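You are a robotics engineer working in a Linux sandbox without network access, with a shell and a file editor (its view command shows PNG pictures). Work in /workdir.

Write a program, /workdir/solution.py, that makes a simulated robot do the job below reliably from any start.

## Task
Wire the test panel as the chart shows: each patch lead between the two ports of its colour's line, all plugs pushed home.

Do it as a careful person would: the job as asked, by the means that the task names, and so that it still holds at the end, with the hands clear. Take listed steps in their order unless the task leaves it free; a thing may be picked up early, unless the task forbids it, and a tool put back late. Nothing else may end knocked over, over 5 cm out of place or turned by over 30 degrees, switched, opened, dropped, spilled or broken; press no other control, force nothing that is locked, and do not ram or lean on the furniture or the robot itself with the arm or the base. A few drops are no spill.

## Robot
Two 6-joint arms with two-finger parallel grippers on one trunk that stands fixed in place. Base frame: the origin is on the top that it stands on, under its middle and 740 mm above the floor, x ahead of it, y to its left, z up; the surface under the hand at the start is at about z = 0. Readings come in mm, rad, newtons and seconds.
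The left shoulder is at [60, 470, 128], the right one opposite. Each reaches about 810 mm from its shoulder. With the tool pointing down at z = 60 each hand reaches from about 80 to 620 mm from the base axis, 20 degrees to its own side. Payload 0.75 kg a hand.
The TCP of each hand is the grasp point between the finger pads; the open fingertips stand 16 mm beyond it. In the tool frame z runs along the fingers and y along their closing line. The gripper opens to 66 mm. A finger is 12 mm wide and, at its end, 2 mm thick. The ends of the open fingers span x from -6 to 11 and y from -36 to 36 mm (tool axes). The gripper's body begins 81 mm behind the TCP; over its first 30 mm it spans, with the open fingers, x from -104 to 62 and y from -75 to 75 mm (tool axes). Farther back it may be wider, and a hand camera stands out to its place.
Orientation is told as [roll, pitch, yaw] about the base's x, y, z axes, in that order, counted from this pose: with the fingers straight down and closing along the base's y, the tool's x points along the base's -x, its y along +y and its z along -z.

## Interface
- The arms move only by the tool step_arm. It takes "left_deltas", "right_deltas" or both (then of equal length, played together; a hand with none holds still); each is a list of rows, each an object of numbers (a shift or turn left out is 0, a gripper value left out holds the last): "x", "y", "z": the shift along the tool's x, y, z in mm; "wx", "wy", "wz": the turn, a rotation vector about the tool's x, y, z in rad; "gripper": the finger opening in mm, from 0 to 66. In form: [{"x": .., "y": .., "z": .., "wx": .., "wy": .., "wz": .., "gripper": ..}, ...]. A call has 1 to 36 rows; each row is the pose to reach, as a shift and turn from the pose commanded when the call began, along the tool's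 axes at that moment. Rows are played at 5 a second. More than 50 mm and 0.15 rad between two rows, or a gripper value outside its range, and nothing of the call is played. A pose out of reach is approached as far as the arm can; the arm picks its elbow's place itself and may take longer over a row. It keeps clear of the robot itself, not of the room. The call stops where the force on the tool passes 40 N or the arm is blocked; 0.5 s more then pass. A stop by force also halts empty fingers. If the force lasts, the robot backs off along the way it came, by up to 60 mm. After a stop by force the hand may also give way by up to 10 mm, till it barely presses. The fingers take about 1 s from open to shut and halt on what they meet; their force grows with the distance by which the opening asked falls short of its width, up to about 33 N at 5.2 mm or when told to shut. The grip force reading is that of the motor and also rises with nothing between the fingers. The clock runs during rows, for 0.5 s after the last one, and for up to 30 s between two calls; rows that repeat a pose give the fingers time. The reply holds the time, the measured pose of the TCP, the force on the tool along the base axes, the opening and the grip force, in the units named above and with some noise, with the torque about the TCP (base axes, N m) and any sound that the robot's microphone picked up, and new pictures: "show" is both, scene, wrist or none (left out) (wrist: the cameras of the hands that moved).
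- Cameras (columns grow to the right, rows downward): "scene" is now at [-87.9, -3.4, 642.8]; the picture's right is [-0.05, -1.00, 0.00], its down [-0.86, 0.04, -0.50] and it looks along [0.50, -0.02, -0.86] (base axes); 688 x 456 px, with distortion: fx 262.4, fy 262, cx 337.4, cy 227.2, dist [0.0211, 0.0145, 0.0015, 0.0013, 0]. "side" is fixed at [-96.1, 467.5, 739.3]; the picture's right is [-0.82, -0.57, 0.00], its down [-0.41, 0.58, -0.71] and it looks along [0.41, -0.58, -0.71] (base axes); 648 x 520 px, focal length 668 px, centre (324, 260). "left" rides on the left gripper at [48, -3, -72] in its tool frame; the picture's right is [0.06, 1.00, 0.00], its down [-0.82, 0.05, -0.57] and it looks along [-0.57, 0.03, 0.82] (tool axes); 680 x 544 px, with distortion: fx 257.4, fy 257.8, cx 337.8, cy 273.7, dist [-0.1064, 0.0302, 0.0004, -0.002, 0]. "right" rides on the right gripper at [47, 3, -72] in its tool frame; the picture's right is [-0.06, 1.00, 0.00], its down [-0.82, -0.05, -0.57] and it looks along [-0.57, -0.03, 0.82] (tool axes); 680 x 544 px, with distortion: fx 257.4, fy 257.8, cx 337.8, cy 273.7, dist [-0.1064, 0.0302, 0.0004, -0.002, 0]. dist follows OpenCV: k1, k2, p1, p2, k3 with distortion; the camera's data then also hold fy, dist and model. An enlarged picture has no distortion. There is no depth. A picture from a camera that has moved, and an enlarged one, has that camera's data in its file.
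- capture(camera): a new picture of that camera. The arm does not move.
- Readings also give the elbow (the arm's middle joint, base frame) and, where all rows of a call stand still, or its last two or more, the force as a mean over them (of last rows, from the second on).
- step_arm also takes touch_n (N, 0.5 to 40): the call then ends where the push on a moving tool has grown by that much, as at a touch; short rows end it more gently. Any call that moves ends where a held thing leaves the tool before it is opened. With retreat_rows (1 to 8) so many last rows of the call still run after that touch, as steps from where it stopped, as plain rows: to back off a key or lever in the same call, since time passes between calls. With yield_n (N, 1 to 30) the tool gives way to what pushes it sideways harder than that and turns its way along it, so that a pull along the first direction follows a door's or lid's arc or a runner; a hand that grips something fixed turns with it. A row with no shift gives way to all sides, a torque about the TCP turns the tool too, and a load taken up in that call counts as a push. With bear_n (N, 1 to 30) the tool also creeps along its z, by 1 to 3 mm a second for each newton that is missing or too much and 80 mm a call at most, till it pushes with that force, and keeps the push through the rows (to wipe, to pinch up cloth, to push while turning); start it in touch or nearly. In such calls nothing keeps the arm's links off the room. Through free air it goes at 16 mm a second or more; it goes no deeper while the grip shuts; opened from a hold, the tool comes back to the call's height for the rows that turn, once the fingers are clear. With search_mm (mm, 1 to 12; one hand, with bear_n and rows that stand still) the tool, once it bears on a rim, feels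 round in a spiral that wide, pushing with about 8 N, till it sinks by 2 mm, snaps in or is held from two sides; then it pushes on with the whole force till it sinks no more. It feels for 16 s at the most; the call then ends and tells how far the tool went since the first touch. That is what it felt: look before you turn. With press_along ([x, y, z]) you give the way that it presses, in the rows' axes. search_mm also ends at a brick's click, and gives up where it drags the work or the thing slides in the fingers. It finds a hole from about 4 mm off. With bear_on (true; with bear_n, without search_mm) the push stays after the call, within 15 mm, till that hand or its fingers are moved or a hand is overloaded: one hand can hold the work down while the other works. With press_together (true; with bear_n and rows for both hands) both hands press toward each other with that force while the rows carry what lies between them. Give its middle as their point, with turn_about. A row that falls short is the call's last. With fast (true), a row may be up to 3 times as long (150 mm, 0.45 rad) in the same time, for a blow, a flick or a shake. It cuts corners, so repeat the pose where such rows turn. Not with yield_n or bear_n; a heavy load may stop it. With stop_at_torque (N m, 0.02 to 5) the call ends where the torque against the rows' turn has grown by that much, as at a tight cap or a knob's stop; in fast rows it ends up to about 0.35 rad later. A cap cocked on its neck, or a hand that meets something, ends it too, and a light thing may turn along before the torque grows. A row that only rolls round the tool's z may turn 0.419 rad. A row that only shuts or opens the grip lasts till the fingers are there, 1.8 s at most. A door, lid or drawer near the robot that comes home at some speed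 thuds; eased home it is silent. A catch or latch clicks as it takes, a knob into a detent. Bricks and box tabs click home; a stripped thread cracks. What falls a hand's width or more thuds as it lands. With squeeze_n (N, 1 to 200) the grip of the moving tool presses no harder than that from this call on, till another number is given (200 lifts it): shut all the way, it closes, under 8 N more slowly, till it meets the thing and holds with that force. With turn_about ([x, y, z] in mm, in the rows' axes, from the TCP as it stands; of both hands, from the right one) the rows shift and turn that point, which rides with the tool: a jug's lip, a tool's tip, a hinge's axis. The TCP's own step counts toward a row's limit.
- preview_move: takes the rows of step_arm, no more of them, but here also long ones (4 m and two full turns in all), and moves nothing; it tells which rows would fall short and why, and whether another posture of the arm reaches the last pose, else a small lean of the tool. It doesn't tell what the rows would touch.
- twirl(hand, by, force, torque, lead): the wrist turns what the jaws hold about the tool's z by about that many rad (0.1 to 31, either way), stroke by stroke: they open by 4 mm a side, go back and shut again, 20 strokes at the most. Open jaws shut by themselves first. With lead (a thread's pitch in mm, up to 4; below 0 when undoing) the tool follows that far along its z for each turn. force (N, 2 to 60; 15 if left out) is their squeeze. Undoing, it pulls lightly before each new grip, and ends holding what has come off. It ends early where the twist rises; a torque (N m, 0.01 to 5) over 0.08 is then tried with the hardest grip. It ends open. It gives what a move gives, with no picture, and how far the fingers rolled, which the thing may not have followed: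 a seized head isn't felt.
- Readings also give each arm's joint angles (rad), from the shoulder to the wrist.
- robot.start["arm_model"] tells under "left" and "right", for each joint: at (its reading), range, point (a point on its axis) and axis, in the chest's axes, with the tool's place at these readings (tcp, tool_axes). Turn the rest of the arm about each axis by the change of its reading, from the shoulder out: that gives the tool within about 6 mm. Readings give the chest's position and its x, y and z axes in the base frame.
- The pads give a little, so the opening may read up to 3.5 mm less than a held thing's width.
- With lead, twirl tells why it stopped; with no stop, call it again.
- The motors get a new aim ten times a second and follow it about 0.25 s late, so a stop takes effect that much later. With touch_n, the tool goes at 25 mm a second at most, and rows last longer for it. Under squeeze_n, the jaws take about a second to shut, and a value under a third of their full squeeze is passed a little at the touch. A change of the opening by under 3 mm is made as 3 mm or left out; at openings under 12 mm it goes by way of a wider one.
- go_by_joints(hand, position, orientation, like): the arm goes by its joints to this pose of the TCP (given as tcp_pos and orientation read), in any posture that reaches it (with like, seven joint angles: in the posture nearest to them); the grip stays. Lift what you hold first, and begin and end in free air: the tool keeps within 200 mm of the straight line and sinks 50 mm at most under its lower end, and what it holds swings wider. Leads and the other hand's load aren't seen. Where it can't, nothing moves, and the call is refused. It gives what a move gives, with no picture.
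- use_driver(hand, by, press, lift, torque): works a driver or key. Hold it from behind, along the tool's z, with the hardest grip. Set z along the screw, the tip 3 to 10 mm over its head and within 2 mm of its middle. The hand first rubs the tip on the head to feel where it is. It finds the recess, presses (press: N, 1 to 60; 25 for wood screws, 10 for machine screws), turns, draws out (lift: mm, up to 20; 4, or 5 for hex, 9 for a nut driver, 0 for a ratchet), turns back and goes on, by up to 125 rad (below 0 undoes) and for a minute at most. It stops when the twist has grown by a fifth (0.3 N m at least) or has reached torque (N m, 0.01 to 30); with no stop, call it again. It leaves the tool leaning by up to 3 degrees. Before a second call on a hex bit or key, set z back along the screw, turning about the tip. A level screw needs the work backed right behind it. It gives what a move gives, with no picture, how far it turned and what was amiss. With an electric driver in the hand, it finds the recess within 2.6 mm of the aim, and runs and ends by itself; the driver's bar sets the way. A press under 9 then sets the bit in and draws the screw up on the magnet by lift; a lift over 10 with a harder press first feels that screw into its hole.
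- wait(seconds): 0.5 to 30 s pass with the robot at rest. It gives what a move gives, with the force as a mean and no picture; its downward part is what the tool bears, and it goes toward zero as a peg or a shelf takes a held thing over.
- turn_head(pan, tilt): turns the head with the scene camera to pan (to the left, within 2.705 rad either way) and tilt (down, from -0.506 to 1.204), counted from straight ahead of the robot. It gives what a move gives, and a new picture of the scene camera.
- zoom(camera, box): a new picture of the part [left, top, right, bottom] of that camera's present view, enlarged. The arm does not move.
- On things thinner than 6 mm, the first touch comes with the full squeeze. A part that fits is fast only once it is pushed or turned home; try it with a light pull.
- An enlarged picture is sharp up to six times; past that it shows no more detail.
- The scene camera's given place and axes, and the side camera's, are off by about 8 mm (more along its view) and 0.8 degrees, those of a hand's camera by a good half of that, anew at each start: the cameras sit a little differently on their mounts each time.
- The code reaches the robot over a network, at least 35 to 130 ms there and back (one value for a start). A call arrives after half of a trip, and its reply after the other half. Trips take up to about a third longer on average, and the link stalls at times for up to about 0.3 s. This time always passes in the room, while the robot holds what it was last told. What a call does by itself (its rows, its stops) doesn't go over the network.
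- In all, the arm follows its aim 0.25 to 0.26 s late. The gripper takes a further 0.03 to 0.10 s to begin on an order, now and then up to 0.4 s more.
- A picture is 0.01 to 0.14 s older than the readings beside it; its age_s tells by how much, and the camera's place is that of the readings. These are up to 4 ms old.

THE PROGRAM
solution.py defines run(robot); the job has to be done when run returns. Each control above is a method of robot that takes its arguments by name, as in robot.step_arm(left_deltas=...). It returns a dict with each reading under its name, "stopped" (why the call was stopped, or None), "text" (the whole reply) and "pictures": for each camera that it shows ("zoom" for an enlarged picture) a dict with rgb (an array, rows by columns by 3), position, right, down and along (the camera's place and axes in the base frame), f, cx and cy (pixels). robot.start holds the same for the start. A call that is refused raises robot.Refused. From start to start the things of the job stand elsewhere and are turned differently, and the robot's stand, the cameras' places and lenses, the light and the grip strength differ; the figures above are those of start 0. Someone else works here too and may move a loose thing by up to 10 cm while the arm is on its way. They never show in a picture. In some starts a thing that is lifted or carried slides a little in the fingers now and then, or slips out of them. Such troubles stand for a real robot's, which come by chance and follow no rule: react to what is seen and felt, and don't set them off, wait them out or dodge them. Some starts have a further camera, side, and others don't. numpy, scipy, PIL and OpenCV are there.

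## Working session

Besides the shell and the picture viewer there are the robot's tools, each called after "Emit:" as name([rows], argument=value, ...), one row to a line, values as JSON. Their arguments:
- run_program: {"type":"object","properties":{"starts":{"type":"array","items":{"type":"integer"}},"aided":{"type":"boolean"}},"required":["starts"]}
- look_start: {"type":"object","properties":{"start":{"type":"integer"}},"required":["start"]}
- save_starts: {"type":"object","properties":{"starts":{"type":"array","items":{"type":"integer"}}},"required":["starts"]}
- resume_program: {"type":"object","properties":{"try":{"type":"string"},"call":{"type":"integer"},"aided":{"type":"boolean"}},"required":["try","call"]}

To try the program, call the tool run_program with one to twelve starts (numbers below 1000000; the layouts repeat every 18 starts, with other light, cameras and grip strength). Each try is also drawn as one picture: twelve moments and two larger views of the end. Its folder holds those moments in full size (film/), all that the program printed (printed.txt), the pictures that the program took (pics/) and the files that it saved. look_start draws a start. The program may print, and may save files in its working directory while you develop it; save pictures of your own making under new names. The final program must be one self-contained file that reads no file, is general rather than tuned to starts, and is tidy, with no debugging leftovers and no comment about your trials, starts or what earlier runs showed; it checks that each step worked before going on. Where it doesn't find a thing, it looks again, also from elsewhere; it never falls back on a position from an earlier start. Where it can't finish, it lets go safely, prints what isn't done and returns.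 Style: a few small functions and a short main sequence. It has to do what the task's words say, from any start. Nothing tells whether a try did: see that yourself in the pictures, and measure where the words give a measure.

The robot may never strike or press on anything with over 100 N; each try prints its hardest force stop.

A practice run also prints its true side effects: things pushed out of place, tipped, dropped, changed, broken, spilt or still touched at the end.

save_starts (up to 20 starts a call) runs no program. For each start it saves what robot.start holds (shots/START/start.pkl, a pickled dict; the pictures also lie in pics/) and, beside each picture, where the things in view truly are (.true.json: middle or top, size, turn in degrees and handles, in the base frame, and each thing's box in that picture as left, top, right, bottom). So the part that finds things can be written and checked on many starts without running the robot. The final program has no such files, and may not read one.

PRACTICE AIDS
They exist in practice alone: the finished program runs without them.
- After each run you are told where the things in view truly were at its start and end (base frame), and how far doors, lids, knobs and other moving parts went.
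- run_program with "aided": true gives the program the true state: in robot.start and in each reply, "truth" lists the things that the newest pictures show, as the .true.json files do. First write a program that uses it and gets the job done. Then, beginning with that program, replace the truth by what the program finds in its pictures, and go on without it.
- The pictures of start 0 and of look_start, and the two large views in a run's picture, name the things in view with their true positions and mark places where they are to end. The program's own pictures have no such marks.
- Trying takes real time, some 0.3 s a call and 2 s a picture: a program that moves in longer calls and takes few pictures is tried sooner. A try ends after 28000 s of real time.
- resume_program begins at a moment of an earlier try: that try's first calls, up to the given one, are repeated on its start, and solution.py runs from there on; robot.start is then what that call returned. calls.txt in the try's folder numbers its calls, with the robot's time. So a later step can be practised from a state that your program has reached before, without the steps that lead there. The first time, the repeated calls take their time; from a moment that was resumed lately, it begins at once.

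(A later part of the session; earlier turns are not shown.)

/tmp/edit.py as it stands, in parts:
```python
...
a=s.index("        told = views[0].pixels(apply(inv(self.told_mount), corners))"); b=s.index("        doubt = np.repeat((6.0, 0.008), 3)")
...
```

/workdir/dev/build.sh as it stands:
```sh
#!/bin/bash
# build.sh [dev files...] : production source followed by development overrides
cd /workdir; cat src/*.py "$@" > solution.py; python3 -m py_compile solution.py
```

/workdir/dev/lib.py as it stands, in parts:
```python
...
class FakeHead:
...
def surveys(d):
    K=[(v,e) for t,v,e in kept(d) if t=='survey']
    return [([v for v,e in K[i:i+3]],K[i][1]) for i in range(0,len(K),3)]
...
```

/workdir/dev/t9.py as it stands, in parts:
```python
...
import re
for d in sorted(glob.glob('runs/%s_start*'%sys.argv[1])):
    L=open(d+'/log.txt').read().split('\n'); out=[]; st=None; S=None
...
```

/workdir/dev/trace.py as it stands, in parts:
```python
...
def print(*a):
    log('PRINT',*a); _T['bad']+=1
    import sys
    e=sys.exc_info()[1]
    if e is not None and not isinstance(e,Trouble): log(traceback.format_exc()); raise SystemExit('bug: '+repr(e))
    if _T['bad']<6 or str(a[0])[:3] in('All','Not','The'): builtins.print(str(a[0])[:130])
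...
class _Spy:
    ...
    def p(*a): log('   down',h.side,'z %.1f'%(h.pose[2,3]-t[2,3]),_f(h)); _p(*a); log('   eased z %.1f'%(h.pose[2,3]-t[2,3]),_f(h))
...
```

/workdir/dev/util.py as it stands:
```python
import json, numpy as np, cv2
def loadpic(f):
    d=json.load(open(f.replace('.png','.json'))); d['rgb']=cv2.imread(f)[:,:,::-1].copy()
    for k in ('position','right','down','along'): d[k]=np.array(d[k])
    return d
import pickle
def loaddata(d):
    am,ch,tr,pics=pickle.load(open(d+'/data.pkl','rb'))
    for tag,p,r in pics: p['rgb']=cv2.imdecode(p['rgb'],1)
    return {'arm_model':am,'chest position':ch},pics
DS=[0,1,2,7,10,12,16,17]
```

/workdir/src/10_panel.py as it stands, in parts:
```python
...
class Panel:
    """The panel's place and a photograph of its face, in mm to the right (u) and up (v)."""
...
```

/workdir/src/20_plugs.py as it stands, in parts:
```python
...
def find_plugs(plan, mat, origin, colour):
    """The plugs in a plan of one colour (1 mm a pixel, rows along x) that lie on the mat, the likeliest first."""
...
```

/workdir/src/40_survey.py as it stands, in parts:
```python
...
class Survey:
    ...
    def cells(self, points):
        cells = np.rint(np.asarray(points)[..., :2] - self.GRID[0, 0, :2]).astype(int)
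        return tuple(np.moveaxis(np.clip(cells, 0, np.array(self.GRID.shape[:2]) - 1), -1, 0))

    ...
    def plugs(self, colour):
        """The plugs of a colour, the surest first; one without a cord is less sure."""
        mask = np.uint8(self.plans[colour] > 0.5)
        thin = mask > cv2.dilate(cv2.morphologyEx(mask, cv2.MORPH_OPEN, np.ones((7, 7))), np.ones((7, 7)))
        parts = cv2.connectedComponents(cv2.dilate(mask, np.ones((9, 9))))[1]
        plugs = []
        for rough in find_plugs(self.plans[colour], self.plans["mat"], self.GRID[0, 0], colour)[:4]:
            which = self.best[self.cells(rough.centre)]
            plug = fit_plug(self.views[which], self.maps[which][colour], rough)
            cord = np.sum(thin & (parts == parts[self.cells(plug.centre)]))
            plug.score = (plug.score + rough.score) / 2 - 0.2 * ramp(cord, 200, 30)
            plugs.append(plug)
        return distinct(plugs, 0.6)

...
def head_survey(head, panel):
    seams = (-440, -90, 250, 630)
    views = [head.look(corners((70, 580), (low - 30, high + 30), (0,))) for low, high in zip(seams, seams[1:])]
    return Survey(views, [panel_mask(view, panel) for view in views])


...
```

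View /workdir/view/a.png

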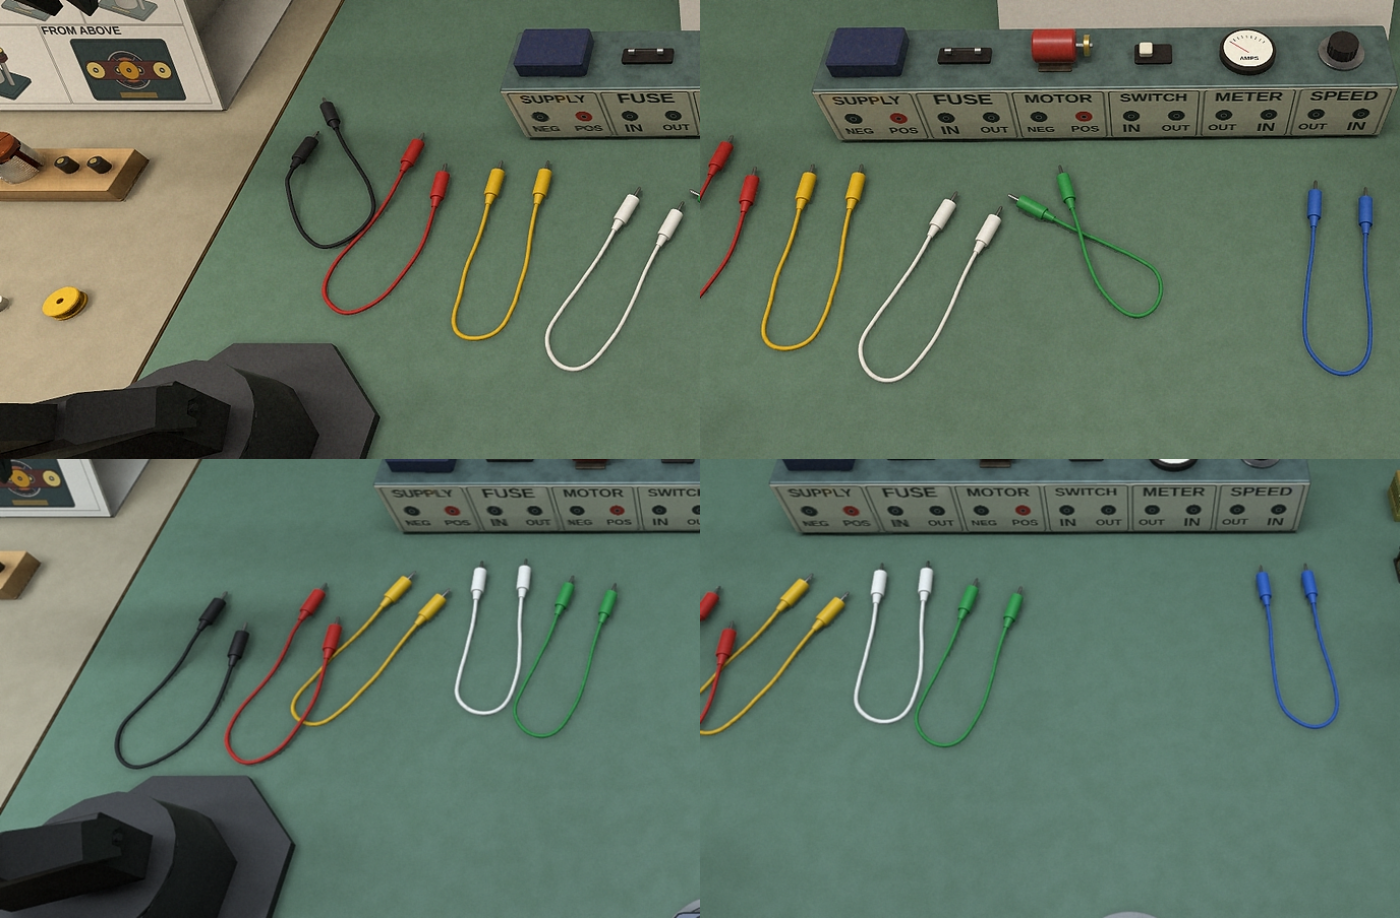

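```bash
cd /workdir && cat dev/lib.py | head -60; cat > /tmp/q.py <<'EOF'
import sys; sys.path.insert(0,'dev'); from lib import *
d='runs/029_start60'
S=surveys(d)
for V,e in S:
    P=Panel(e['middle'],e['yaw']); P.plugged=e['plugged']
    s=head_survey(FakeHead(V),P)
    print(e['n'],[(np.round(p.centre[:2]),round(p.score,2)) for p in s.plugs('black')])
r=find_plugs(s.plans['black'],s.plans['mat'],s.GRID[0,0],'black')
print([(np.round(p.centre[:2]),round(p.score,2)) for p in r])
cv2.imwrite('view/a.png',np.vstack([np.uint8(np.nan_to_num(s.plans['black'])*255)[::-1,::-1],np.uint8(np.nan_to_num(s.plans['mat'])*255)[::-1,::-1]]))
EOF
python /tmp/q.py
```

```text
import glob,sys
import time
sys.path.insert(0,'/workdir'); sys.path.insert(0,'/workdir/dev')
for _f in sorted(glob.glob('/workdir/src/*.py')): exec(compile(open(_f).read(),_f,'exec'))
from util import *; from mont import mont
np.set_printoptions(precision=2,suppress=True,linewidth=200)
def kept(d):
    out=[]
    for tag,dd,ex in pickle.load(open(d+'/kept.pkl','rb')):
        if 'rgb' in dd:
            v=View.__new__(View); v.__dict__.update(dd); v.rgb=cv2.imdecode(dd['rgb'],1)
        elif tag=='panel': v=Panel(dd['middle'],dd['yaw']); v.face=dd['face']
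        else: v=dd
        out.append((tag,v,ex))
    return out
def bgr(v,g=1.0): return np.uint8(255*(v.rgb[:,:,::-1]/255.)**g).copy()
class FakeHead:
    def __init__(s,views): s.v=list(views)
    def look(s,p): return s.v.pop(0)
PAL={'red':(0,0,255),'yellow':(0,220,255),'green':(0,200,0),'blue':(255,80,0),'white':(255,255,255),'black':(200,0,200),'mat':(50,50,50)}
def _old_draw(S):
    im=np.uint8(np.clip(sum(S.plans[c][...,None]*PAL[c] for c in PAL),0,255))
    r,l=(np.nan_to_num(v.sample(v.rgb,S.grid)) for v in S.views[:2]); ph=np.uint8(255*(np.where(S.grid[...,1:2]<0,r,l)[:,:,::-1]/255)**.8)
    im,ph=im[::-1,::-1].copy(),ph[::-1,::-1].copy(); H,W=im.shape[:2]
    for c in COLOURS:
        for p in S.plugs[c]:
            a,b=[(int(W-1-(q[1]-S.origin[1])),int(H-1-(q[0]-S.origin[0]))) for q in p.at(np.array([0,32.]))]
            cv2.line(ph,a,b,(255,0,255),1); cv2.putText(ph,f'{p.score:.2f}',(a[0]-14,a[1]+22),0,.4,PAL[c])
    return np.hstack([ph,im])
class FakeRobot:
    def __init__(s,n=0): s.start=pickle.load(open(f'/workdir/shots/{n}/start.pkl','rb'))
def plan_img(views,xr=(100,520),yr=(-440,620),s=1.0):
    import warnings; warnings.simplefilter('ignore')
    g=table_grid(xr,yr,RADIUS,1/s)
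    im=np.nanmax([v.sample(v.rgb,g) for v in views],0); im=np.uint8(np.nan_to_num(im))[::-1,::-1,::-1].copy()
    for y in range(-400,700,100): cv2.putText(im,str(y),(int((yr[1]-y)*s)-10,im.shape[0]-5),0,.45,(0,255,255))
    for x in range(100,600,100): cv2.putText(im,str(x),(0,int((xr[1]-x)*s)+4),0,.45,(0,255,255))
    return im
def surveys(d):
    K=[(v,e) for t,v,e in kept(d) if t=='survey']
    return [([v for v,e in K[i:i+3]],K[i][1]) for i in range(0,len(K),3)]
def job_at(d,n,start=0):
    d=glob.glob('runs/'+d.replace('_','_start'))[0]
    P=[v for t,v,e in kept(d) if t=='panel'][0]; V,e=next((V,e) for V,e in surveys(d) if e['n']>=n)
    P.place(e['middle'],e['yaw']); P.plugged=e['plugged']
    R=FakeRobot(start); H=[Hand(R,s) for s in ('left','right')]
    for h in H: h.panel=P
    J=Job.__new__(Job); J.hands,J.panel,J.tried=H,P,[]; J.chart='black red red yellow black white yellow green white blue blue green'.split()
    J.survey=head_survey(FakeHead(V),P); J.lookalikes=[]; J.colour=None
    return J
11 [(array([329., -57.]), np.float64(0.84)), (array([345., -12.]), np.float64(0.8)), (array([ 293., -387.]), np.float64(0.72)), (array([ 342., -386.]), np.float64(0.69))]
31 [(array([329., -57.]), np.float64(0.88)), (array([345., -12.]), np.float64(0.78)), (array([ 293., -386.]), np.float64(0.72)), (array([ 342., -386.]), np.float64(0.69))]
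51 [(array([329., -57.]), np.float64(0.82)), (array([345., -12.]), np.float64(0.79)), (array([ 293., -386.]), np.float64(0.71)), (array([ 341., -385.]), np.float64(0.7))]
79 [(array([345., -12.]), np.float64(0.82)), (array([329., -57.]), np.float64(0.81)), (array([ 293., -387.]), np.float64(0.72)), (array([ 341., -385.]), np.float64(0.7))]
107 [(array([315., 507.]), np.float64(0.94)), (array([ 293., -386.]), np.float64(0.71)), (array([ 341., -385.]), np.float64(0.7)), (array([355., 550.]), np.float64(0.7))]
[(array([318., 508.]), 0.94), (array([359., 549.]), 0.88), (array([ 293., -390.]), 0.87), (array([ 342., -390.]), 0.86), (array([ 342., -312.]), 0.83), (array([ 408., -295.]), 0.58), (array([ 407., -271.]), 0.51), (array([357., 440.]), 0.48)]
```

View /workdir/view/a.png

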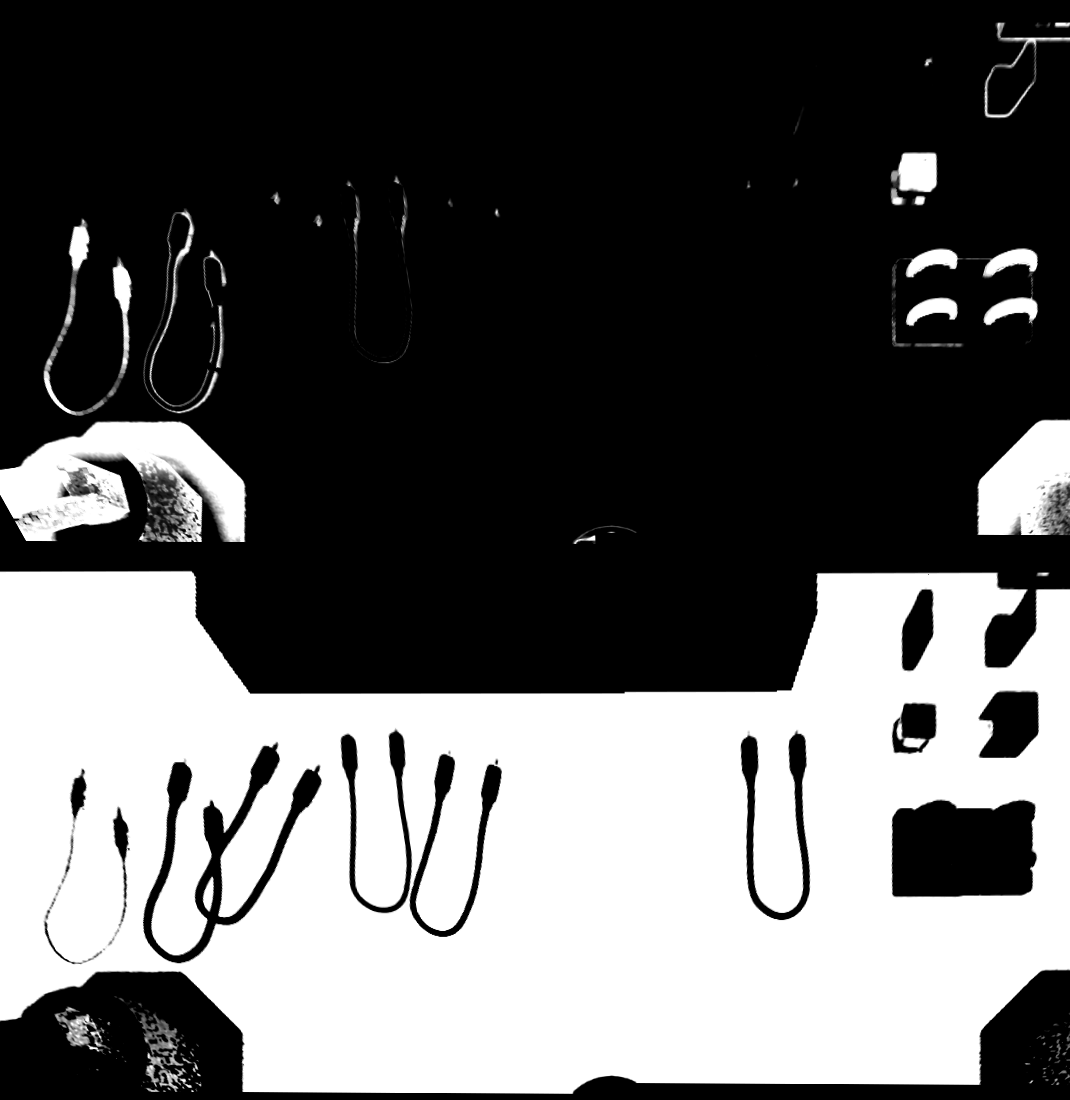

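```bash
cd /workdir && cat > /tmp/q.py <<'EOF'
import sys; sys.path.insert(0,'dev'); from lib import *
from multiprocessing import Pool
def cordcount(s,plug,thr,k,dil):
    mask = np.uint8(s.plans[plug.colour] > thr)
    thin = mask > cv2.dilate(cv2.morphologyEx(mask, cv2.MORPH_OPEN, np.ones((k, k))), np.ones((7, 7)))
    parts = cv2.connectedComponents(cv2.dilate(mask, np.ones((dil, dil))))[1]
    return int(np.sum(thin & (parts == parts[s.cells(plug.centre)])))
def one(d):
    out=[]
    S=surveys(d)
    for V,e in (S[0],S[min(len(S)-1,4)],S[min(len(S)-1,max(0,len(S)-3))]):
        P=Panel(e['middle'],e['yaw']); P.plugged=e['plugged']
        s=head_survey(FakeHead(V),P)
        out.append('%s %3d '%(d[5:],e['n'])+' '.join('(%d,%d|%.2f|%d %d %d)'%(*p.centre[:2],p.score,cordcount(s,p,.5,7,9),cordcount(s,p,.3,7,9),cordcount(s,p,.3,9,9)) for p in s.plugs('black')))
    return out
if __name__=='__main__':
    cv2.setNumThreads(1)
    ds=sorted(glob.glob('runs/02[349]_start*'))
    with Pool(4) as p:
        for o in p.map(one,ds): print('\n'.join(o))
EOF
python /tmp/q.py
```

```text
023_start62  11 (284,-187|0.97|1072 1218 1280) (297,-140|0.96|1072 1218 1280) (357,-409|0.77|207 132 263) (270,-430|0.74|0 0 0)
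023_start62 100 (286,-185|0.98|1054 1217 1261) (312,-64|0.98|1054 1217 1261) (271,-430|0.74|0 0 0) (358,-409|0.71|141 135 284)
023_start62 682 (307,418|0.95|1192 1522 1570) (355,476|0.94|1192 1522 1570) (270,-430|0.74|0 0 0)
023_start74  11 (330,-104|0.98|1094 1283 1345) (329,-57|0.98|1094 1283 1345) (322,-372|0.70|0 0 0) (321,-450|0.60|0 0 0)
023_start74 107 (357,536|0.90|2139 2822 2859) (338,426|0.83|2139 2822 2859) (322,-372|0.69|0 0 4)
023_start74 673 (362,510|0.95|350 2008 2065) (431,235|0.91|224 2008 2065) (322,-373|0.69|0 0 5) (321,-450|0.60|0 0 0)
024_start55  11 (330,-61|0.97|1361 2280 2327) (328,-109|0.97|1361 2280 2327) (339,-438|0.72|0 0 0) (425,-415|0.70|140 158 299)
024_start55 107 (319,418|0.94|1284 1534 1570) (355,475|0.92|1284 1534 1570) (339,-438|0.71|0 0 0)
024_start55 685 (319,418|0.94|1241 1539 1569) (355,475|0.92|1241 1539 1569) (339,-438|0.72|0 0 0)
024_start59  11 (306,-68|0.98|1526 2297 2336) (304,-19|0.96|1526 2297 2336) (422,-353|0.78|258 83 319) (336,-376|0.70|0 0 19)
024_start59 107 (303,472|0.92|1082 1481 1514) (355,533|0.91|1082 1481 1514) (336,-375|0.70|0 0 21)
024_start59 665 (304,472|0.93|1085 1446 1496) (355,533|0.91|1085 1446 1496) (336,-376|0.70|0 0 3)
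024_start63  11 (344,-159|0.98|1139 1286 1343) (342,-206|0.97|1139 1286 1343) (356,-411|0.77|244 198 302) (269,-432|0.72|0 0 0)
024_start63 100 (344,-159|0.97|336 1270 1331) (342,-206|0.96|737 1270 1331) (357,-410|0.77|279 210 339) (270,-433|0.72|0 0 0)
024_start63 722 (309,417|0.93|1430 1611 1665) (354,476|0.93|1430 1611 1665) (269,-432|0.72|0 0 0)
024_start65  11 (306,-119|0.98|1928 2651 2691) (303,-166|0.96|1928 2651 2691) (310,-416|0.71|0 0 0)
024_start65 100 (303,-163|0.98|1117 1263 1306) (297,-48|0.97|1117 1263 1306) (395,-394|0.76|235 87 291) (308,-409|0.72|0 0 0)
024_start65 701 (303,441|0.94|1365 1600 1699) (353,495|0.91|1365 1600 1699) (310,-415|0.71|0 0 14)
024_start70  11 (301,-150|0.98|1153 1308 1352) (289,-103|0.97|1153 1308 1352) (254,-382|0.72|0 0 0) (345,-360|0.69|134 161 334)
024_start70 100 (291,-68|0.98|1118 1279 1337) (301,-148|0.97|1118 1279 1337) (254,-384|0.72|0 0 5)
024_start70 648 (331,504|0.92|1422 1617 1680) (355,528|0.91|1422 1617 1680) (254,-383|0.71|0 0 0)
024_start71  11 (301,-183|0.97|1183 1346 1397) (287,-137|0.96|1183 1346 1397) (274,-425|0.74|0 0 0) (354,-396|0.62|76 0 93)
024_start71 100 (307,-61|0.98|1144 1267 1318) (303,-181|0.97|1144 1267 1318) (274,-424|0.75|0 0 0) (354,-397|0.63|85 13 108)
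024_start71 662 (308,424|0.95|1389 1609 1641) (356,483|0.94|1389 1609 1641) (274,-424|0.75|0 0 0)
024_start72  11 (323,-152|0.97|1012 1190 1241) (312,-198|0.96|1012 1190 1241) (274,-432|0.72|0 0 0)
024_start72 100 (312,-196|0.98|1005 1279 1333) (308,-59|0.84|81 1279 1333) (274,-432|0.72|0 0 0) (361,-415|0.63|89 100 359)
024_start72 683 (317,439|0.96|1334 1549 1589) (357,477|0.94|1334 1549 1589) (274,-433|0.72|0 0 0)
024_start75  11 (336,-76|0.99|1140 1297 1354) (337,-124|0.98|1140 1297 1354) (285,-377|0.70|0 0 5) (371,-354|0.61|70 95 350)
024_start75 107 (307,502|0.97|1573 4018 4442) (355,533|0.90|1573 4018 4442) (285,-377|0.70|0 0 0)
024_start75 635 (307,502|0.97|1641 2368 2719) (355,533|0.90|1641 2368 2719) (285,-377|0.71|0 0 0)
029_start54  11 (322,-148|0.97|989 1170 1222) (310,-195|0.96|989 1170 1222) (361,-411|0.73|173 204 204) (274,-431|0.73|0 0 0)
029_start54 100 (310,-193|0.98|824 1208 1255) (307,-102|0.94|167 1208 1255) (274,-431|0.73|0 0 0)
029_start54  79 (322,-148|0.97|964 1158 1217) (310,-195|0.96|964 1158 1217) (274,-431|0.73|0 0 9)
029_start56  11 (323,-128|0.98|1130 1277 1313) (321,-80|0.98|1130 1277 1313) (407,-374|0.69|133 28 320) (321,-398|0.69|0 0 0)
029_start56 108 (317,477|0.97|1485 1661 1696) (355,511|0.90|1485 1661 1696) (321,-396|0.69|0 0 5)
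029_start56  51 (323,-128|0.98|1136 1281 1320) (321,-80|0.98|1136 1281 1320) (321,-397|0.70|0 0 5) (406,-374|0.67|122 81 314)
029_start57  11 (314,-72|0.99|1198 1335 1395) (315,-120|0.98|1198 1335 1395) (348,-352|0.78|206 227 342) (260,-366|0.72|0 0 0)
029_start57 107 (405,534|0.97|2208 2783 3081) (358,542|0.86|2208 2783 3081) (348,-350|0.76|189 99 346) (261,-371|0.71|0 0 4)
029_start57  51 (314,-72|0.99|1181 1344 1407) (315,-120|0.98|1181 1344 1407) (261,-371|0.71|0 0 0) (348,-360|0.67|128 94 377)
029_start60  11 (329,-56|0.84|79 826 876) (344,-11|0.80|49 826 876) (292,-386|0.72|5 9 47) (341,-386|0.69|4 6 18)
029_start60 107 (314,507|0.94|300 3845 4303) (292,-386|0.71|12 7 21) (341,-385|0.70|4 9 22) (355,549|0.70|10 3845 4303)
029_start60  51 (329,-56|0.82|66 89 117) (344,-11|0.79|44 186 206) (292,-386|0.71|5 8 13) (341,-385|0.70|9 11 21)
029_start62  11 (284,-187|0.97|1065 1219 1281) (297,-140|0.96|1065 1219 1281) (357,-409|0.76|197 131 246) (270,-430|0.74|0 0 0)
029_start62 100 (310,-64|0.98|1046 1240 1287) (286,-185|0.98|1046 1240 1287) (360,-409|0.76|238 204 289) (270,-429|0.74|0 0 0)
029_start62 100 (310,-64|0.98|1046 1240 1287) (286,-185|0.98|1046 1240 1287) (360,-409|0.76|238 204 289) (270,-429|0.74|0 0 0)
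029_start74  11 (330,-104|0.99|1096 1282 1344) (329,-57|0.98|1096 1282 1344) (322,-372|0.70|0 0 0) (321,-450|0.60|0 0 0)
029_start74 109 (331,497|0.97|1445 1636 1663) (357,534|0.89|1445 1636 1663) (322,-372|0.69|0 0 1) (320,-450|0.60|0 0 0)
029_start74  51 (330,-104|0.99|1103 1285 1360) (329,-57|0.99|1103 1285 1360) (322,-372|0.69|0 0 6) (320,-449|0.60|0 0 0)
```

```bash
cd /workdir && sed -i 's/mask = np.uint8(self.plans\[colour\] > 0.5)/mask = np.uint8(self.plans[colour] > 0.3)/' src/40_survey.py && grep -n "self.plans\[colour\] > 0" src/40_survey.py && dev/build.sh && wc -l solution.py && grep -n -i "trace\|pickle\|open(\|debug\|fault\|TODO" solution.py; awk 'length>120' solution.py | wc -l; cp -r src /tmp/src_030; md5sum solution.py; df -h /workdir | tail -1; du -sh runs
```

```text
104:        mask = np.uint8(self.plans[colour] > 0.3)
1612 solution.py
783:        weight, agreeing = self.panel.register(view, doubt, (4, 4, 2, 2, 1, 1) if np.trace(doubt) > 3 else (2, 1, 1))
0
f787090263aabd535194436de5e3519d  solution.py
/dev/vda        252G  5.8G   76G   8% /
4.3G	runs
```

Emit:
run_program(starts=[108,109,110,111,112,113,114,115])

```text
start 108: the program ran to its end; ended at 958 s after 775 calls; force stops 0; side effects: none; picture: runs/030_start108/film.png
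truly, at the start (base frame, mm): red patch lead middle [216.0, -22.0, 4.0]; red panel plug middle [316.0, -25.0, 6.0], turned -101.0 degrees; red panel plug middle [301.0, -69.0, 7.0], turned -106.0 degrees; yellow patch lead middle [141.0, 160.0, 3.0]; yellow panel plug middle [237.0, 188.0, 7.0], turned -88.0 degrees; yellow panel plug middle [239.0, 139.0, 7.0], turned -89.0 degrees; green patch lead middle [218.0, 36.0, 4.0]; green panel plug middle [313.0, 68.0, 6.0], turned -83.0 degrees; green panel plug middle [315.0, 24.0, 7.0], turned -86.0 degrees; blue patch lead middle [314.0, -284.0, 3.0]; blue panel plug middle [413.0, -282.0, 7.0], turned -103.0 degrees; blue panel plug middle [402.0, -329.0, 7.0], turned -103.0 degrees; white patch lead middle [231.0, 120.0, 3.0]; white panel plug middle [326.0, 150.0, 7.0], turned -87.0 degrees; white panel plug middle [329.0, 102.0, 7.0], turned -86.0 degrees; black patch lead middle [223.0, -145.0, 3.0]
truly, at the end (base frame, mm): red patch lead middle [280.0, 196.0, 20.0]; red panel plug middle [372.0, 226.0, 42.0], turned -89.0 degrees; red panel plug middle [372.0, 180.0, 42.0], turned -89.0 degrees; yellow patch lead middle [286.0, 64.0, 21.0]; yellow panel plug middle [373.0, 136.0, 42.0], turned -89.0 degrees; yellow panel plug middle [376.0, 0.0, 42.0], turned -89.0 degrees; green patch lead middle [294.0, -138.0, 34.0]; green panel plug middle [377.0, -44.0, 42.0], turned -89.0 degrees; green panel plug middle [381.0, -224.0, 42.0], turned -89.0 degrees; blue patch lead middle [285.0, -157.0, 27.0]; blue panel plug middle [380.0, -180.0, 42.0], turned -97.0 degrees; blue panel plug middle [379.0, -134.0, 42.0], turned 91.0 degrees; white patch lead middle [287.0, -27.0, 26.0]; white panel plug middle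 [375.0, 46.0, 42.0], turned -89.0 degrees; white panel plug middle [378.0, -90.0, 42.0], turned -89.0 degrees; black patch lead middle [289.0, 178.0, 25.0]
All twelve plugs are home.

start 109: the program ran to its end; ended at 889 s after 750 calls; force stops 0; side effects: none; picture: runs/030_start109/film.png
truly, at the start (base frame, mm): red patch lead middle [300.0, -46.0, 3.0]; red panel plug middle [397.0, -24.0, 7.0], turned -91.0 degrees; red panel plug middle [396.0, -72.0, 7.0], turned -91.0 degrees; yellow patch lead middle [216.0, 211.0, 3.0]; yellow panel plug middle [314.0, 227.0, 7.0], turned -94.0 degrees; yellow panel plug middle [310.0, 179.0, 7.0], turned -94.0 degrees; green patch lead middle [267.0, 19.0, 3.0]; green panel plug middle [359.0, 56.0, 7.0], turned -82.0 degrees; green panel plug middle [366.0, 8.0, 7.0], turned -82.0 degrees; blue patch lead middle [218.0, -245.0, 3.0]; blue panel plug middle [309.0, -205.0, 7.0], turned -80.0 degrees; blue panel plug middle [317.0, -252.0, 7.0], turned -80.0 degrees; white patch lead middle [272.0, 122.0, 3.0]; white panel plug middle [369.0, 141.0, 7.0], turned -93.0 degrees; white panel plug middle [367.0, 93.0, 7.0], turned -93.0 degrees; black patch lead middle [222.0, -70.0, 4.0]
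truly, at the end (base frame, mm): red patch lead middle [336.0, 158.0, 20.0]; red panel plug middle [427.0, 189.0, 42.0], turned -89.0 degrees; red panel plug middle [428.0, 143.0, 42.0], turned -89.0 degrees; yellow patch lead middle [341.0, 28.0, 22.0]; yellow panel plug middle [429.0, 99.0, 42.0], turned -89.0 degrees; yellow panel plug middle [431.0, -37.0, 42.0], turned -89.0 degrees; green patch lead middle [350.0, -174.0, 27.0]; green panel plug middle [432.0, -81.0, 42.0], turned -89.0 degrees; green panel plug middle [435.0, -261.0, 42.0], turned -89.0 degrees; blue patch lead middle [340.0, -194.0, 22.0]; blue panel plug middle [433.0, -171.0, 42.0], turned -89.0 degrees; blue panel plug middle [434.0, -217.0, 42.0], turned -89.0 degrees; white patch lead middle [343.0, -62.0, 23.0]; white panel plug middle [430.0, 9.0, 42.0], turned -89.0 degrees; white panel plug middle [433.0, -127.0, 42.0], turned -89.0 degrees; black patch lead middle [345.0, 141.0, 25.0]
All twelve plugs are home.

start 110: the program ran to its end; ended at 939 s after 764 calls; force stops 0; side effects: none; picture: runs/030_start110/film.png
truly, at the start (base frame, mm): red patch lead middle [261.0, -4.0, 3.0]; red panel plug middle [358.0, 19.0, 7.0], turned -91.0 degrees; red panel plug middle [357.0, -29.0, 7.0], turned -91.0 degrees; yellow patch lead middle [217.0, 148.0, 4.0]; yellow panel plug middle [311.0, 181.0, 6.0], turned -84.0 degrees; yellow panel plug middle [316.0, 133.0, 6.0], turned -84.0 degrees; green patch lead middle [293.0, 82.0, 3.0]; green panel plug middle [391.0, 99.0, 7.0], turned -94.0 degrees; green panel plug middle [388.0, 51.0, 7.0], turned -94.0 degrees; blue patch lead middle [204.0, -215.0, 3.0]; blue panel plug middle [290.0, -165.0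, 7.0], turned -74.0 degrees; blue panel plug middle [303.0, -211.0, 7.0], turned -74.0 degrees; white patch lead middle [292.0, 179.0, 3.0]; white panel plug middle [383.0, 216.0, 7.0], turned -81.0 degrees; white panel plug middle [391.0, 169.0, 7.0], turned -81.0 degrees; black patch lead middle [237.0, -89.0, 3.0]
truly, at the end (base frame, mm): red patch lead middle [341.0, 219.0, 20.0]; red panel plug middle [434.0, 245.0, 42.0], turned -91.0 degrees; red panel plug middle [433.0, 199.0, 42.0], turned -91.0 degrees; yellow patch lead middle [341.0, 86.0, 22.0]; yellow panel plug middle [431.0, 155.0, 42.0], turned -91.0 degrees; yellow panel plug middle [428.0, 19.0, 42.0], turned -91.0 degrees; green patch lead middle [342.0, -115.0, 26.0]; green panel plug middle [427.0, -25.0, 42.0], turned -91.0 degrees; green panel plug middle [423.0, -205.0, 42.0], turned -92.0 degrees; blue patch lead middle [331.0, -138.0, 22.0]; blue panel plug middle [426.0, -115.0, 42.0], turned -91.0 degrees; blue panel plug middle [424.0, -161.0, 42.0], turned -91.0 degrees; white patch lead middle [339.0, -3.0, 22.0]; white panel plug middle [430.0, 65.0, 42.0], turned -91.0 degrees; white panel plug middle [427.0, -71.0, 42.0], turned -91.0 degrees; black patch lead middle [350.0, 200.0, 26.0]
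All twelve plugs are home.

start 111: the program ran to its end; ended at 916 s after 725 calls; force stops 0; side effects: none; picture: runs/030_start111/film.png
truly, at the start (base frame, mm): red patch lead middle [223.0, 27.0, 4.0]; red panel plug middle [322.0, 12.0, 7.0], turned -113.0 degrees; red panel plug middle [303.0, -32.0, 7.0], turned -113.0 degrees; yellow patch lead middle [233.0, 307.0, 3.0]; yellow panel plug middle [329.0, 331.0, 7.0], turned -90.0 degrees; yellow panel plug middle [329.0, 283.0, 7.0], turned -90.0 degrees; green patch lead middle [217.0, 66.0, 3.0]; green panel plug middle [308.0, 104.0, 7.0], turned -81.0 degrees; green panel plug middle [316.0, 57.0, 7.0], turned -82.0 degrees; blue patch lead middle [211.0, -167.0, 3.0]; blue panel plug middle [310.0, -158.0, 7.0], turned -99.0 degrees; blue panel plug middle [303.0, -205.0, 7.0], turned -99.0 degrees; white patch lead middle [201.0, 204.0, 3.0]; white panel plug middle [299.0, 193.0, 7.0], turned -110.0 degrees; white panel plug middle [283.0, 148.0, 7.0], turned -110.0 degrees; black patch lead middle [230.0, -103.0, 3.0]
truly, at the end (base frame, mm): red patch lead middle [281.0, 217.0, 20.0]; red panel plug middle [373.0, 243.0, 42.0], turned -89.0 degrees; red panel plug middle [374.0, 197.0, 42.0], turned -89.0 degrees; yellow patch lead middle [286.0, 83.0, 22.0]; yellow panel plug middle [375.0, 153.0, 42.0], turned -89.0 degrees; yellow panel plug middle [376.0, 17.0, 42.0], turned -89.0 degrees; green patch lead middle [297.0, -115.0, 38.0]; green panel plug middle [377.0, -27.0, 42.0], turned -89.0 degrees; green panel plug middle [379.0, -207.0, 42.0], turned 90.0 degrees; blue patch lead middle [284.0, -144.0, 23.0]; blue panel plug middle [378.0, -117.0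, 42.0], turned -89.0 degrees; blue panel plug middle [378.0, -163.0, 42.0], turned -89.0 degrees; white patch lead middle [288.0, -9.0, 23.0]; white panel plug middle [376.0, 63.0, 42.0], turned -89.0 degrees; white panel plug middle [377.0, -73.0, 42.0], turned -89.0 degrees; black patch lead middle [291.0, 195.0, 25.0]
All twelve plugs are home.

start 112: the program ran to its end; ended at 978 s after 781 calls; force stops 0; side effects: none; picture: runs/030_start112/film.png
truly, at the start (base frame, mm): red patch lead middle [206.0, -30.0, 3.0]; red panel plug middle [306.0, -35.0, 7.0], turned -107.0 degrees; red panel plug middle [292.0, -81.0, 7.0], turned -107.0 degrees; yellow patch lead middle [201.0, 261.0, 3.0]; yellow panel plug middle [298.0, 281.0, 7.0], turned -92.0 degrees; yellow panel plug middle [297.0, 233.0, 7.0], turned -92.0 degrees; green patch lead middle [224.0, 65.0, 3.0]; green panel plug middle [323.0, 58.0, 7.0], turned -108.0 degrees; green panel plug middle [308.0, 13.0, 7.0], turned -108.0 degrees; blue patch lead middle [247.0, -291.0, 3.0]; blue panel plug middle [332.0, -240.0, 7.0], turned -73.0 degrees; blue panel plug middle [346.0, -286.0, 7.0], turned -73.0 degrees; white patch lead middle [203.0, 176.0, 3.0]; white panel plug middle [302.0, 176.0, 7.0], turned -104.0 degrees; white panel plug middle [291.0, 130.0, 7.0], turned -104.0 degrees; black patch lead middle [189.0, -163.0, 3.0]
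truly, at the end (base frame, mm): red patch lead middle [296.0, 170.0, 20.0]; red panel plug middle [388.0, 193.0, 42.0], turned -90.0 degrees; red panel plug middle [388.0, 147.0, 42.0], turned -90.0 degrees; yellow patch lead middle [299.0, 34.0, 22.0]; yellow panel plug middle [388.0, 103.0, 42.0], turned -90.0 degrees; yellow panel plug middle [388.0, -33.0, 42.0], turned -90.0 degrees; green patch lead middle [305.0, -169.0, 27.0]; green panel plug middle [388.0, -77.0, 42.0], turned -90.0 degrees; green panel plug middle [388.0, -257.0, 42.0], turned -90.0 degrees; blue patch lead middle [295.0, -192.0, 22.0]; blue panel plug middle [388.0, -167.0, 42.0], turned -90.0 degrees; blue panel plug middle [388.0, -213.0, 42.0], turned -90.0 degrees; white patch lead middle [299.0, -56.0, 22.0]; white panel plug middle [388.0, 13.0, 42.0], turned -90.0 degrees; white panel plug middle [388.0, -123.0, 42.0], turned -90.0 degrees; black patch lead middle [305.0, 146.0, 25.0]
All twelve plugs are home.

start 113: the program ran to its end; ended at 917 s after 774 calls; force stops 1, the hardest at 42 N; side effects: none; picture: runs/030_start113/film.png
truly, at the start (base frame, mm): red patch lead middle [272.0, -17.0, 3.0]; red panel plug middle [362.0, 25.0, 7.0], turned -79.0 degrees; red panel plug middle [371.0, -22.0, 7.0], turned -79.0 degrees; yellow patch lead middle [299.0, 331.0, 3.0]; yellow panel plug middle [399.0, 328.0, 7.0], turned -105.0 degrees; yellow panel plug middle [386.0, 282.0, 7.0], turned -105.0 degrees; green patch lead middle [288.0, 82.0, 3.0]; green panel plug middle [378.0, 123.0, 7.0], turned -79.0 degrees; green panel plug middle [387.0, 76.0, 7.0], turned -79.0 degrees; blue patch lead middle [284.0, -246.0, 3.0]; blue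 panel plug middle [364.0, -186.0, 7.0], turned -67.0 degrees; blue panel plug middle [382.0, -231.0, 7.0], turned -67.0 degrees; white patch lead middle [192.0, 147.0, 3.0]; white panel plug middle [291.0, 141.0, 7.0], turned -107.0 degrees; white panel plug middle [277.0, 95.0, 7.0], turned -107.0 degrees; black patch lead middle [201.0, -43.0, 4.0]
truly, at the end (base frame, mm): red patch lead middle [334.0, 190.0, 20.0]; red panel plug middle [426.0, 218.0, 42.0], turned -91.0 degrees; red panel plug middle [426.0, 172.0, 42.0], turned -91.0 degrees; yellow patch lead middle [335.0, 60.0, 22.0]; yellow panel plug middle [425.0, 128.0, 42.0], turned -91.0 degrees; yellow panel plug middle [423.0, -8.0, 42.0], turned -91.0 degrees; green patch lead middle [338.0, -143.0, 26.0]; green panel plug middle [423.0, -52.0, 42.0], turned -90.0 degrees; green panel plug middle [420.0, -232.0, 42.0], turned -91.0 degrees; blue patch lead middle [327.0, -167.0, 22.0]; blue panel plug middle [422.0, -142.0, 42.0], turned -91.0 degrees; blue panel plug middle [421.0, -188.0, 42.0], turned -91.0 degrees; white patch lead middle [335.0, -30.0, 21.0]; white panel plug middle [424.0, 38.0, 42.0], turned -91.0 degrees; white panel plug middle [422.0, -98.0, 42.0], turned -91.0 degrees; black patch lead middle [343.0, 173.0, 26.0]
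wire: the left hand was stopped: stopped in row 5 (left hand): the force on the tool passed its limit at 42 N (the readings are from after the stop); the commanded pose is now the measured one
All twelve plugs are home.

start 114: the program ran to its end; ended at 915 s after 782 calls; force stops 0; side effects: none; picture: runs/030_start114/film.png
truly, at the start (base frame, mm): red patch lead middle [278.0, 63.0, 3.0]; red panel plug middle [377.0, 73.0, 7.0], turned -98.0 degrees; red panel plug middle [370.0, 26.0, 7.0], turned -98.0 degrees; yellow patch lead middle [274.0, 370.0, 3.0]; yellow panel plug middle [370.0, 345.0, 7.0], turned -119.0 degrees; yellow panel plug middle [347.0, 303.0, 7.0], turned -119.0 degrees; green patch lead middle [262.0, 163.0, 3.0]; green panel plug middle [361.0, 166.0, 7.0], turned -102.0 degrees; green panel plug middle [351.0, 119.0, 7.0], turned -102.0 degrees; blue patch lead middle [282.0, -167.0, 3.0]; blue panel plug middle [378.0, -138.0, 7.0], turned -88.0 degrees; blue panel plug middle [380.0, -186.0, 7.0], turned -88.0 degrees; white patch lead middle [286.0, 232.0, 3.0]; white panel plug middle [381.0, 261.0, 7.0], turned -87.0 degrees; white panel plug middle [384.0, 213.0, 7.0], turned -87.0 degrees; black patch lead middle [233.0, -21.0, 3.0]
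truly, at the end (base frame, mm): red patch lead middle [345.0, 262.0, 21.0]; red panel plug middle [437.0, 293.0, 42.0], turned -90.0 degrees; red panel plug middle [437.0, 247.0, 42.0], turned -90.0 degrees; yellow patch lead middle [348.0, 134.0, 22.0]; yellow panel plug middle [437.0, 203.0, 42.0], turned -90.0 degrees; yellow panel plug middle [438.0, 67.0, 42.0], turned -90.0 degrees; green patch lead middle [355.0, -69.0, 26.0]; green panel plug middle [438.0, 23.0, 42.0], turned -90.0 degrees; green panel plug middle [439.0, -157.0, 42.0], turned -90.0 degrees; blue patch lead middle [345.0, -94.0, 22.0]; blue panel plug middle [438.0, -67.0, 42.0], turned -90.0 degrees; blue panel plug middle [439.0, -113.0, 42.0], turned -90.0 degrees; white patch lead middle [349.0, 43.0, 22.0]; white panel plug middle [438.0, 113.0, 42.0], turned -90.0 degrees; white panel plug middle [438.0, -23.0, 42.0], turned -90.0 degrees; black patch lead middle [354.0, 247.0, 27.0]
calibrate: the right hand's camera does not find the panel
All twelve plugs are home.

start 115: the program ran to its end; ended at 922 s after 778 calls; force stops 0; side effects: none; picture: runs/030_start115/film.png
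truly, at the start (base frame, mm): red patch lead middle [233.0, -30.0, 5.0]; red panel plug middle [336.0, -40.0, 7.0], turned -111.0 degrees; red panel plug middle [313.0, -83.0, 6.0], turned -109.0 degrees; yellow patch lead middle [218.0, 214.0, 3.0]; yellow panel plug middle [310.0, 251.0, 7.0], turned -82.0 degrees; yellow panel plug middle [317.0, 204.0, 7.0], turned -82.0 degrees; green patch lead middle [244.0, -11.0, 4.0]; green panel plug middle [316.0, 56.0, 6.0], turned -62.0 degrees; green panel plug middle [341.0, 15.0, 6.0], turned -59.0 degrees; blue patch lead middle [177.0, -256.0, 3.0]; blue panel plug middle [268.0, -215.0, 7.0], turned -80.0 degrees; blue panel plug middle [276.0, -262.0, 7.0], turned -80.0 degrees; white patch lead middle [199.0, 119.0, 3.0]; white panel plug middle [294.0, 148.0, 7.0], turned -87.0 degrees; white panel plug middle [297.0, 100.0, 7.0], turned -87.0 degrees; black patch lead middle [206.0, -137.0, 3.0]
truly, at the end (base frame, mm): red patch lead middle [296.0, 172.0, 20.0]; red panel plug middle [388.0, 193.0, 42.0], turned -90.0 degrees; red panel plug middle [388.0, 147.0, 42.0], turned -90.0 degrees; yellow patch lead middle [299.0, 34.0, 22.0]; yellow panel plug middle [388.0, 103.0, 42.0], turned -90.0 degrees; yellow panel plug middle [388.0, -33.0, 42.0], turned -90.0 degrees; green patch lead middle [305.0, -169.0, 27.0]; green panel plug middle [388.0, -77.0, 42.0], turned -90.0 degrees; green panel plug middle [388.0, -257.0, 42.0], turned -90.0 degrees; blue patch lead middle [295.0, -191.0, 22.0]; blue panel plug middle [388.0, -167.0, 42.0], turned -90.0 degrees; blue panel plug middle [388.0, -213.0, 42.0], turned -90.0 degrees; white patch lead middle [300.0, -57.0, 22.0]; white panel plug middle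 [388.0, 13.0, 42.0], turned -90.0 degrees; white panel plug middle [388.0, -123.0, 42.0], turned -90.0 degrees; black patch lead middle [305.0, 146.0, 25.0]
All twelve plugs are home.
```

```bash
cd /workdir && md5sum solution.py && ls runs/030_start108 runs/030_start108/film && ls runs/030_start108/pics | tail -16 && grep -n -i "stopped\|force on" runs/030_start113/calls.txt | head; head -5 runs/030_start113/calls.txt
```

```text
f787090263aabd535194436de5e3519d  solution.py
runs/030_start108:
calls.txt
film
film.png
pics
printed.txt
solution.py

runs/030_start108/film:
00_0s.png
01_32s.png
02_76s.png
03_114s.png
04_168s.png
05_234s.png
06_326s.png
07_451s.png
08_624s.png
09_732s.png
10_857s.png
11_958s.png
807_left.json
807_left.png
824_zoom.json
824_zoom.png
825_zoom.json
825_zoom.png
826_zoom.json
826_zoom.png
827_zoom.json
827_zoom.png
828_zoom.json
828_zoom.png
829_zoom.json
829_zoom.png
830_zoom.json
830_zoom.png
1 2.6 s step_arm
2 4.1 s step_arm
3 5.2 s turn_head
4 5.3 s zoom
5 5.4 s zoom
```

View /workdir/runs/030_start108/film.png

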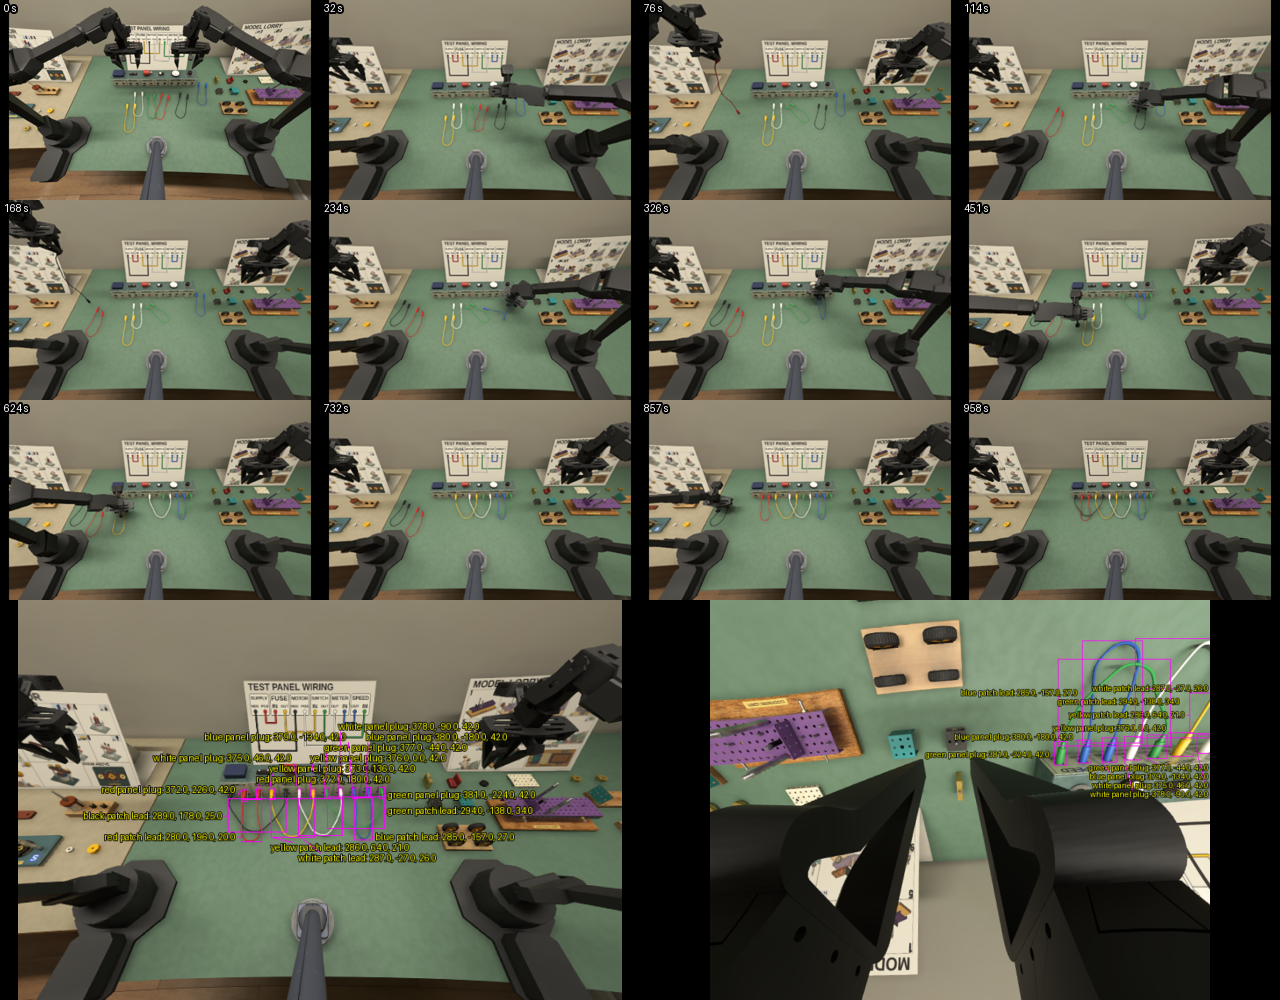

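```bash
cd /workdir && cat > dev/ends.py <<'EOF'
import sys, glob, cv2, numpy as np
rows=[]
for d in sorted(glob.glob('runs/%s_start*'%sys.argv[1]))[slice(*map(int,sys.argv[2:4])) if len(sys.argv)>2 else slice(None)]:
    z=sorted(glob.glob(d+'/pics/*zoom.png'),key=lambda f:int(f.split('/')[-1].split('_')[0]))[-6:-3]
    ims=[cv2.imread(f) for f in z]; ims=[cv2.resize(i,(480,int(480*i.shape[0]/i.shape[1])),interpolation=cv2.INTER_AREA) for i in ims]
    h=min(i.shape[0] for i in ims); r=np.hstack([i[:h] for i in ims]); r=np.uint8(255*(r/255.)**.8)
    cv2.putText(r,d.split('start')[-1],(4,18),0,.6,(0,255,255),2); rows.append(r)
cv2.imwrite('view/a.png',np.vstack(rows))
EOF
python dev/ends.py 030; python - <<'EOF'
import re
L=open('/workdir/runs/030_start113/calls.txt').read().split('\n')
print(len(L)); print([l for l in L if len(l.split())>4][:10])
EOF
cat runs/030_start113/printed.txt; ls runs/030_start113/pics | wc -l; ls runs/030_start113/film
```

```text
775
[]
wire: the left hand was stopped: stopped in row 5 (left hand): the force on the tool passed its limit at 42 N (the readings are from after the stop); the commanded pose is now the measured one
All twelve plugs are home.
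568
00_0s.png
01_35s.png
02_77s.png
03_115s.png
04_167s.png
05_238s.png
06_298s.png
07_411s.png
08_569s.png
09_701s.png
10_820s.png
11_917s.png
```

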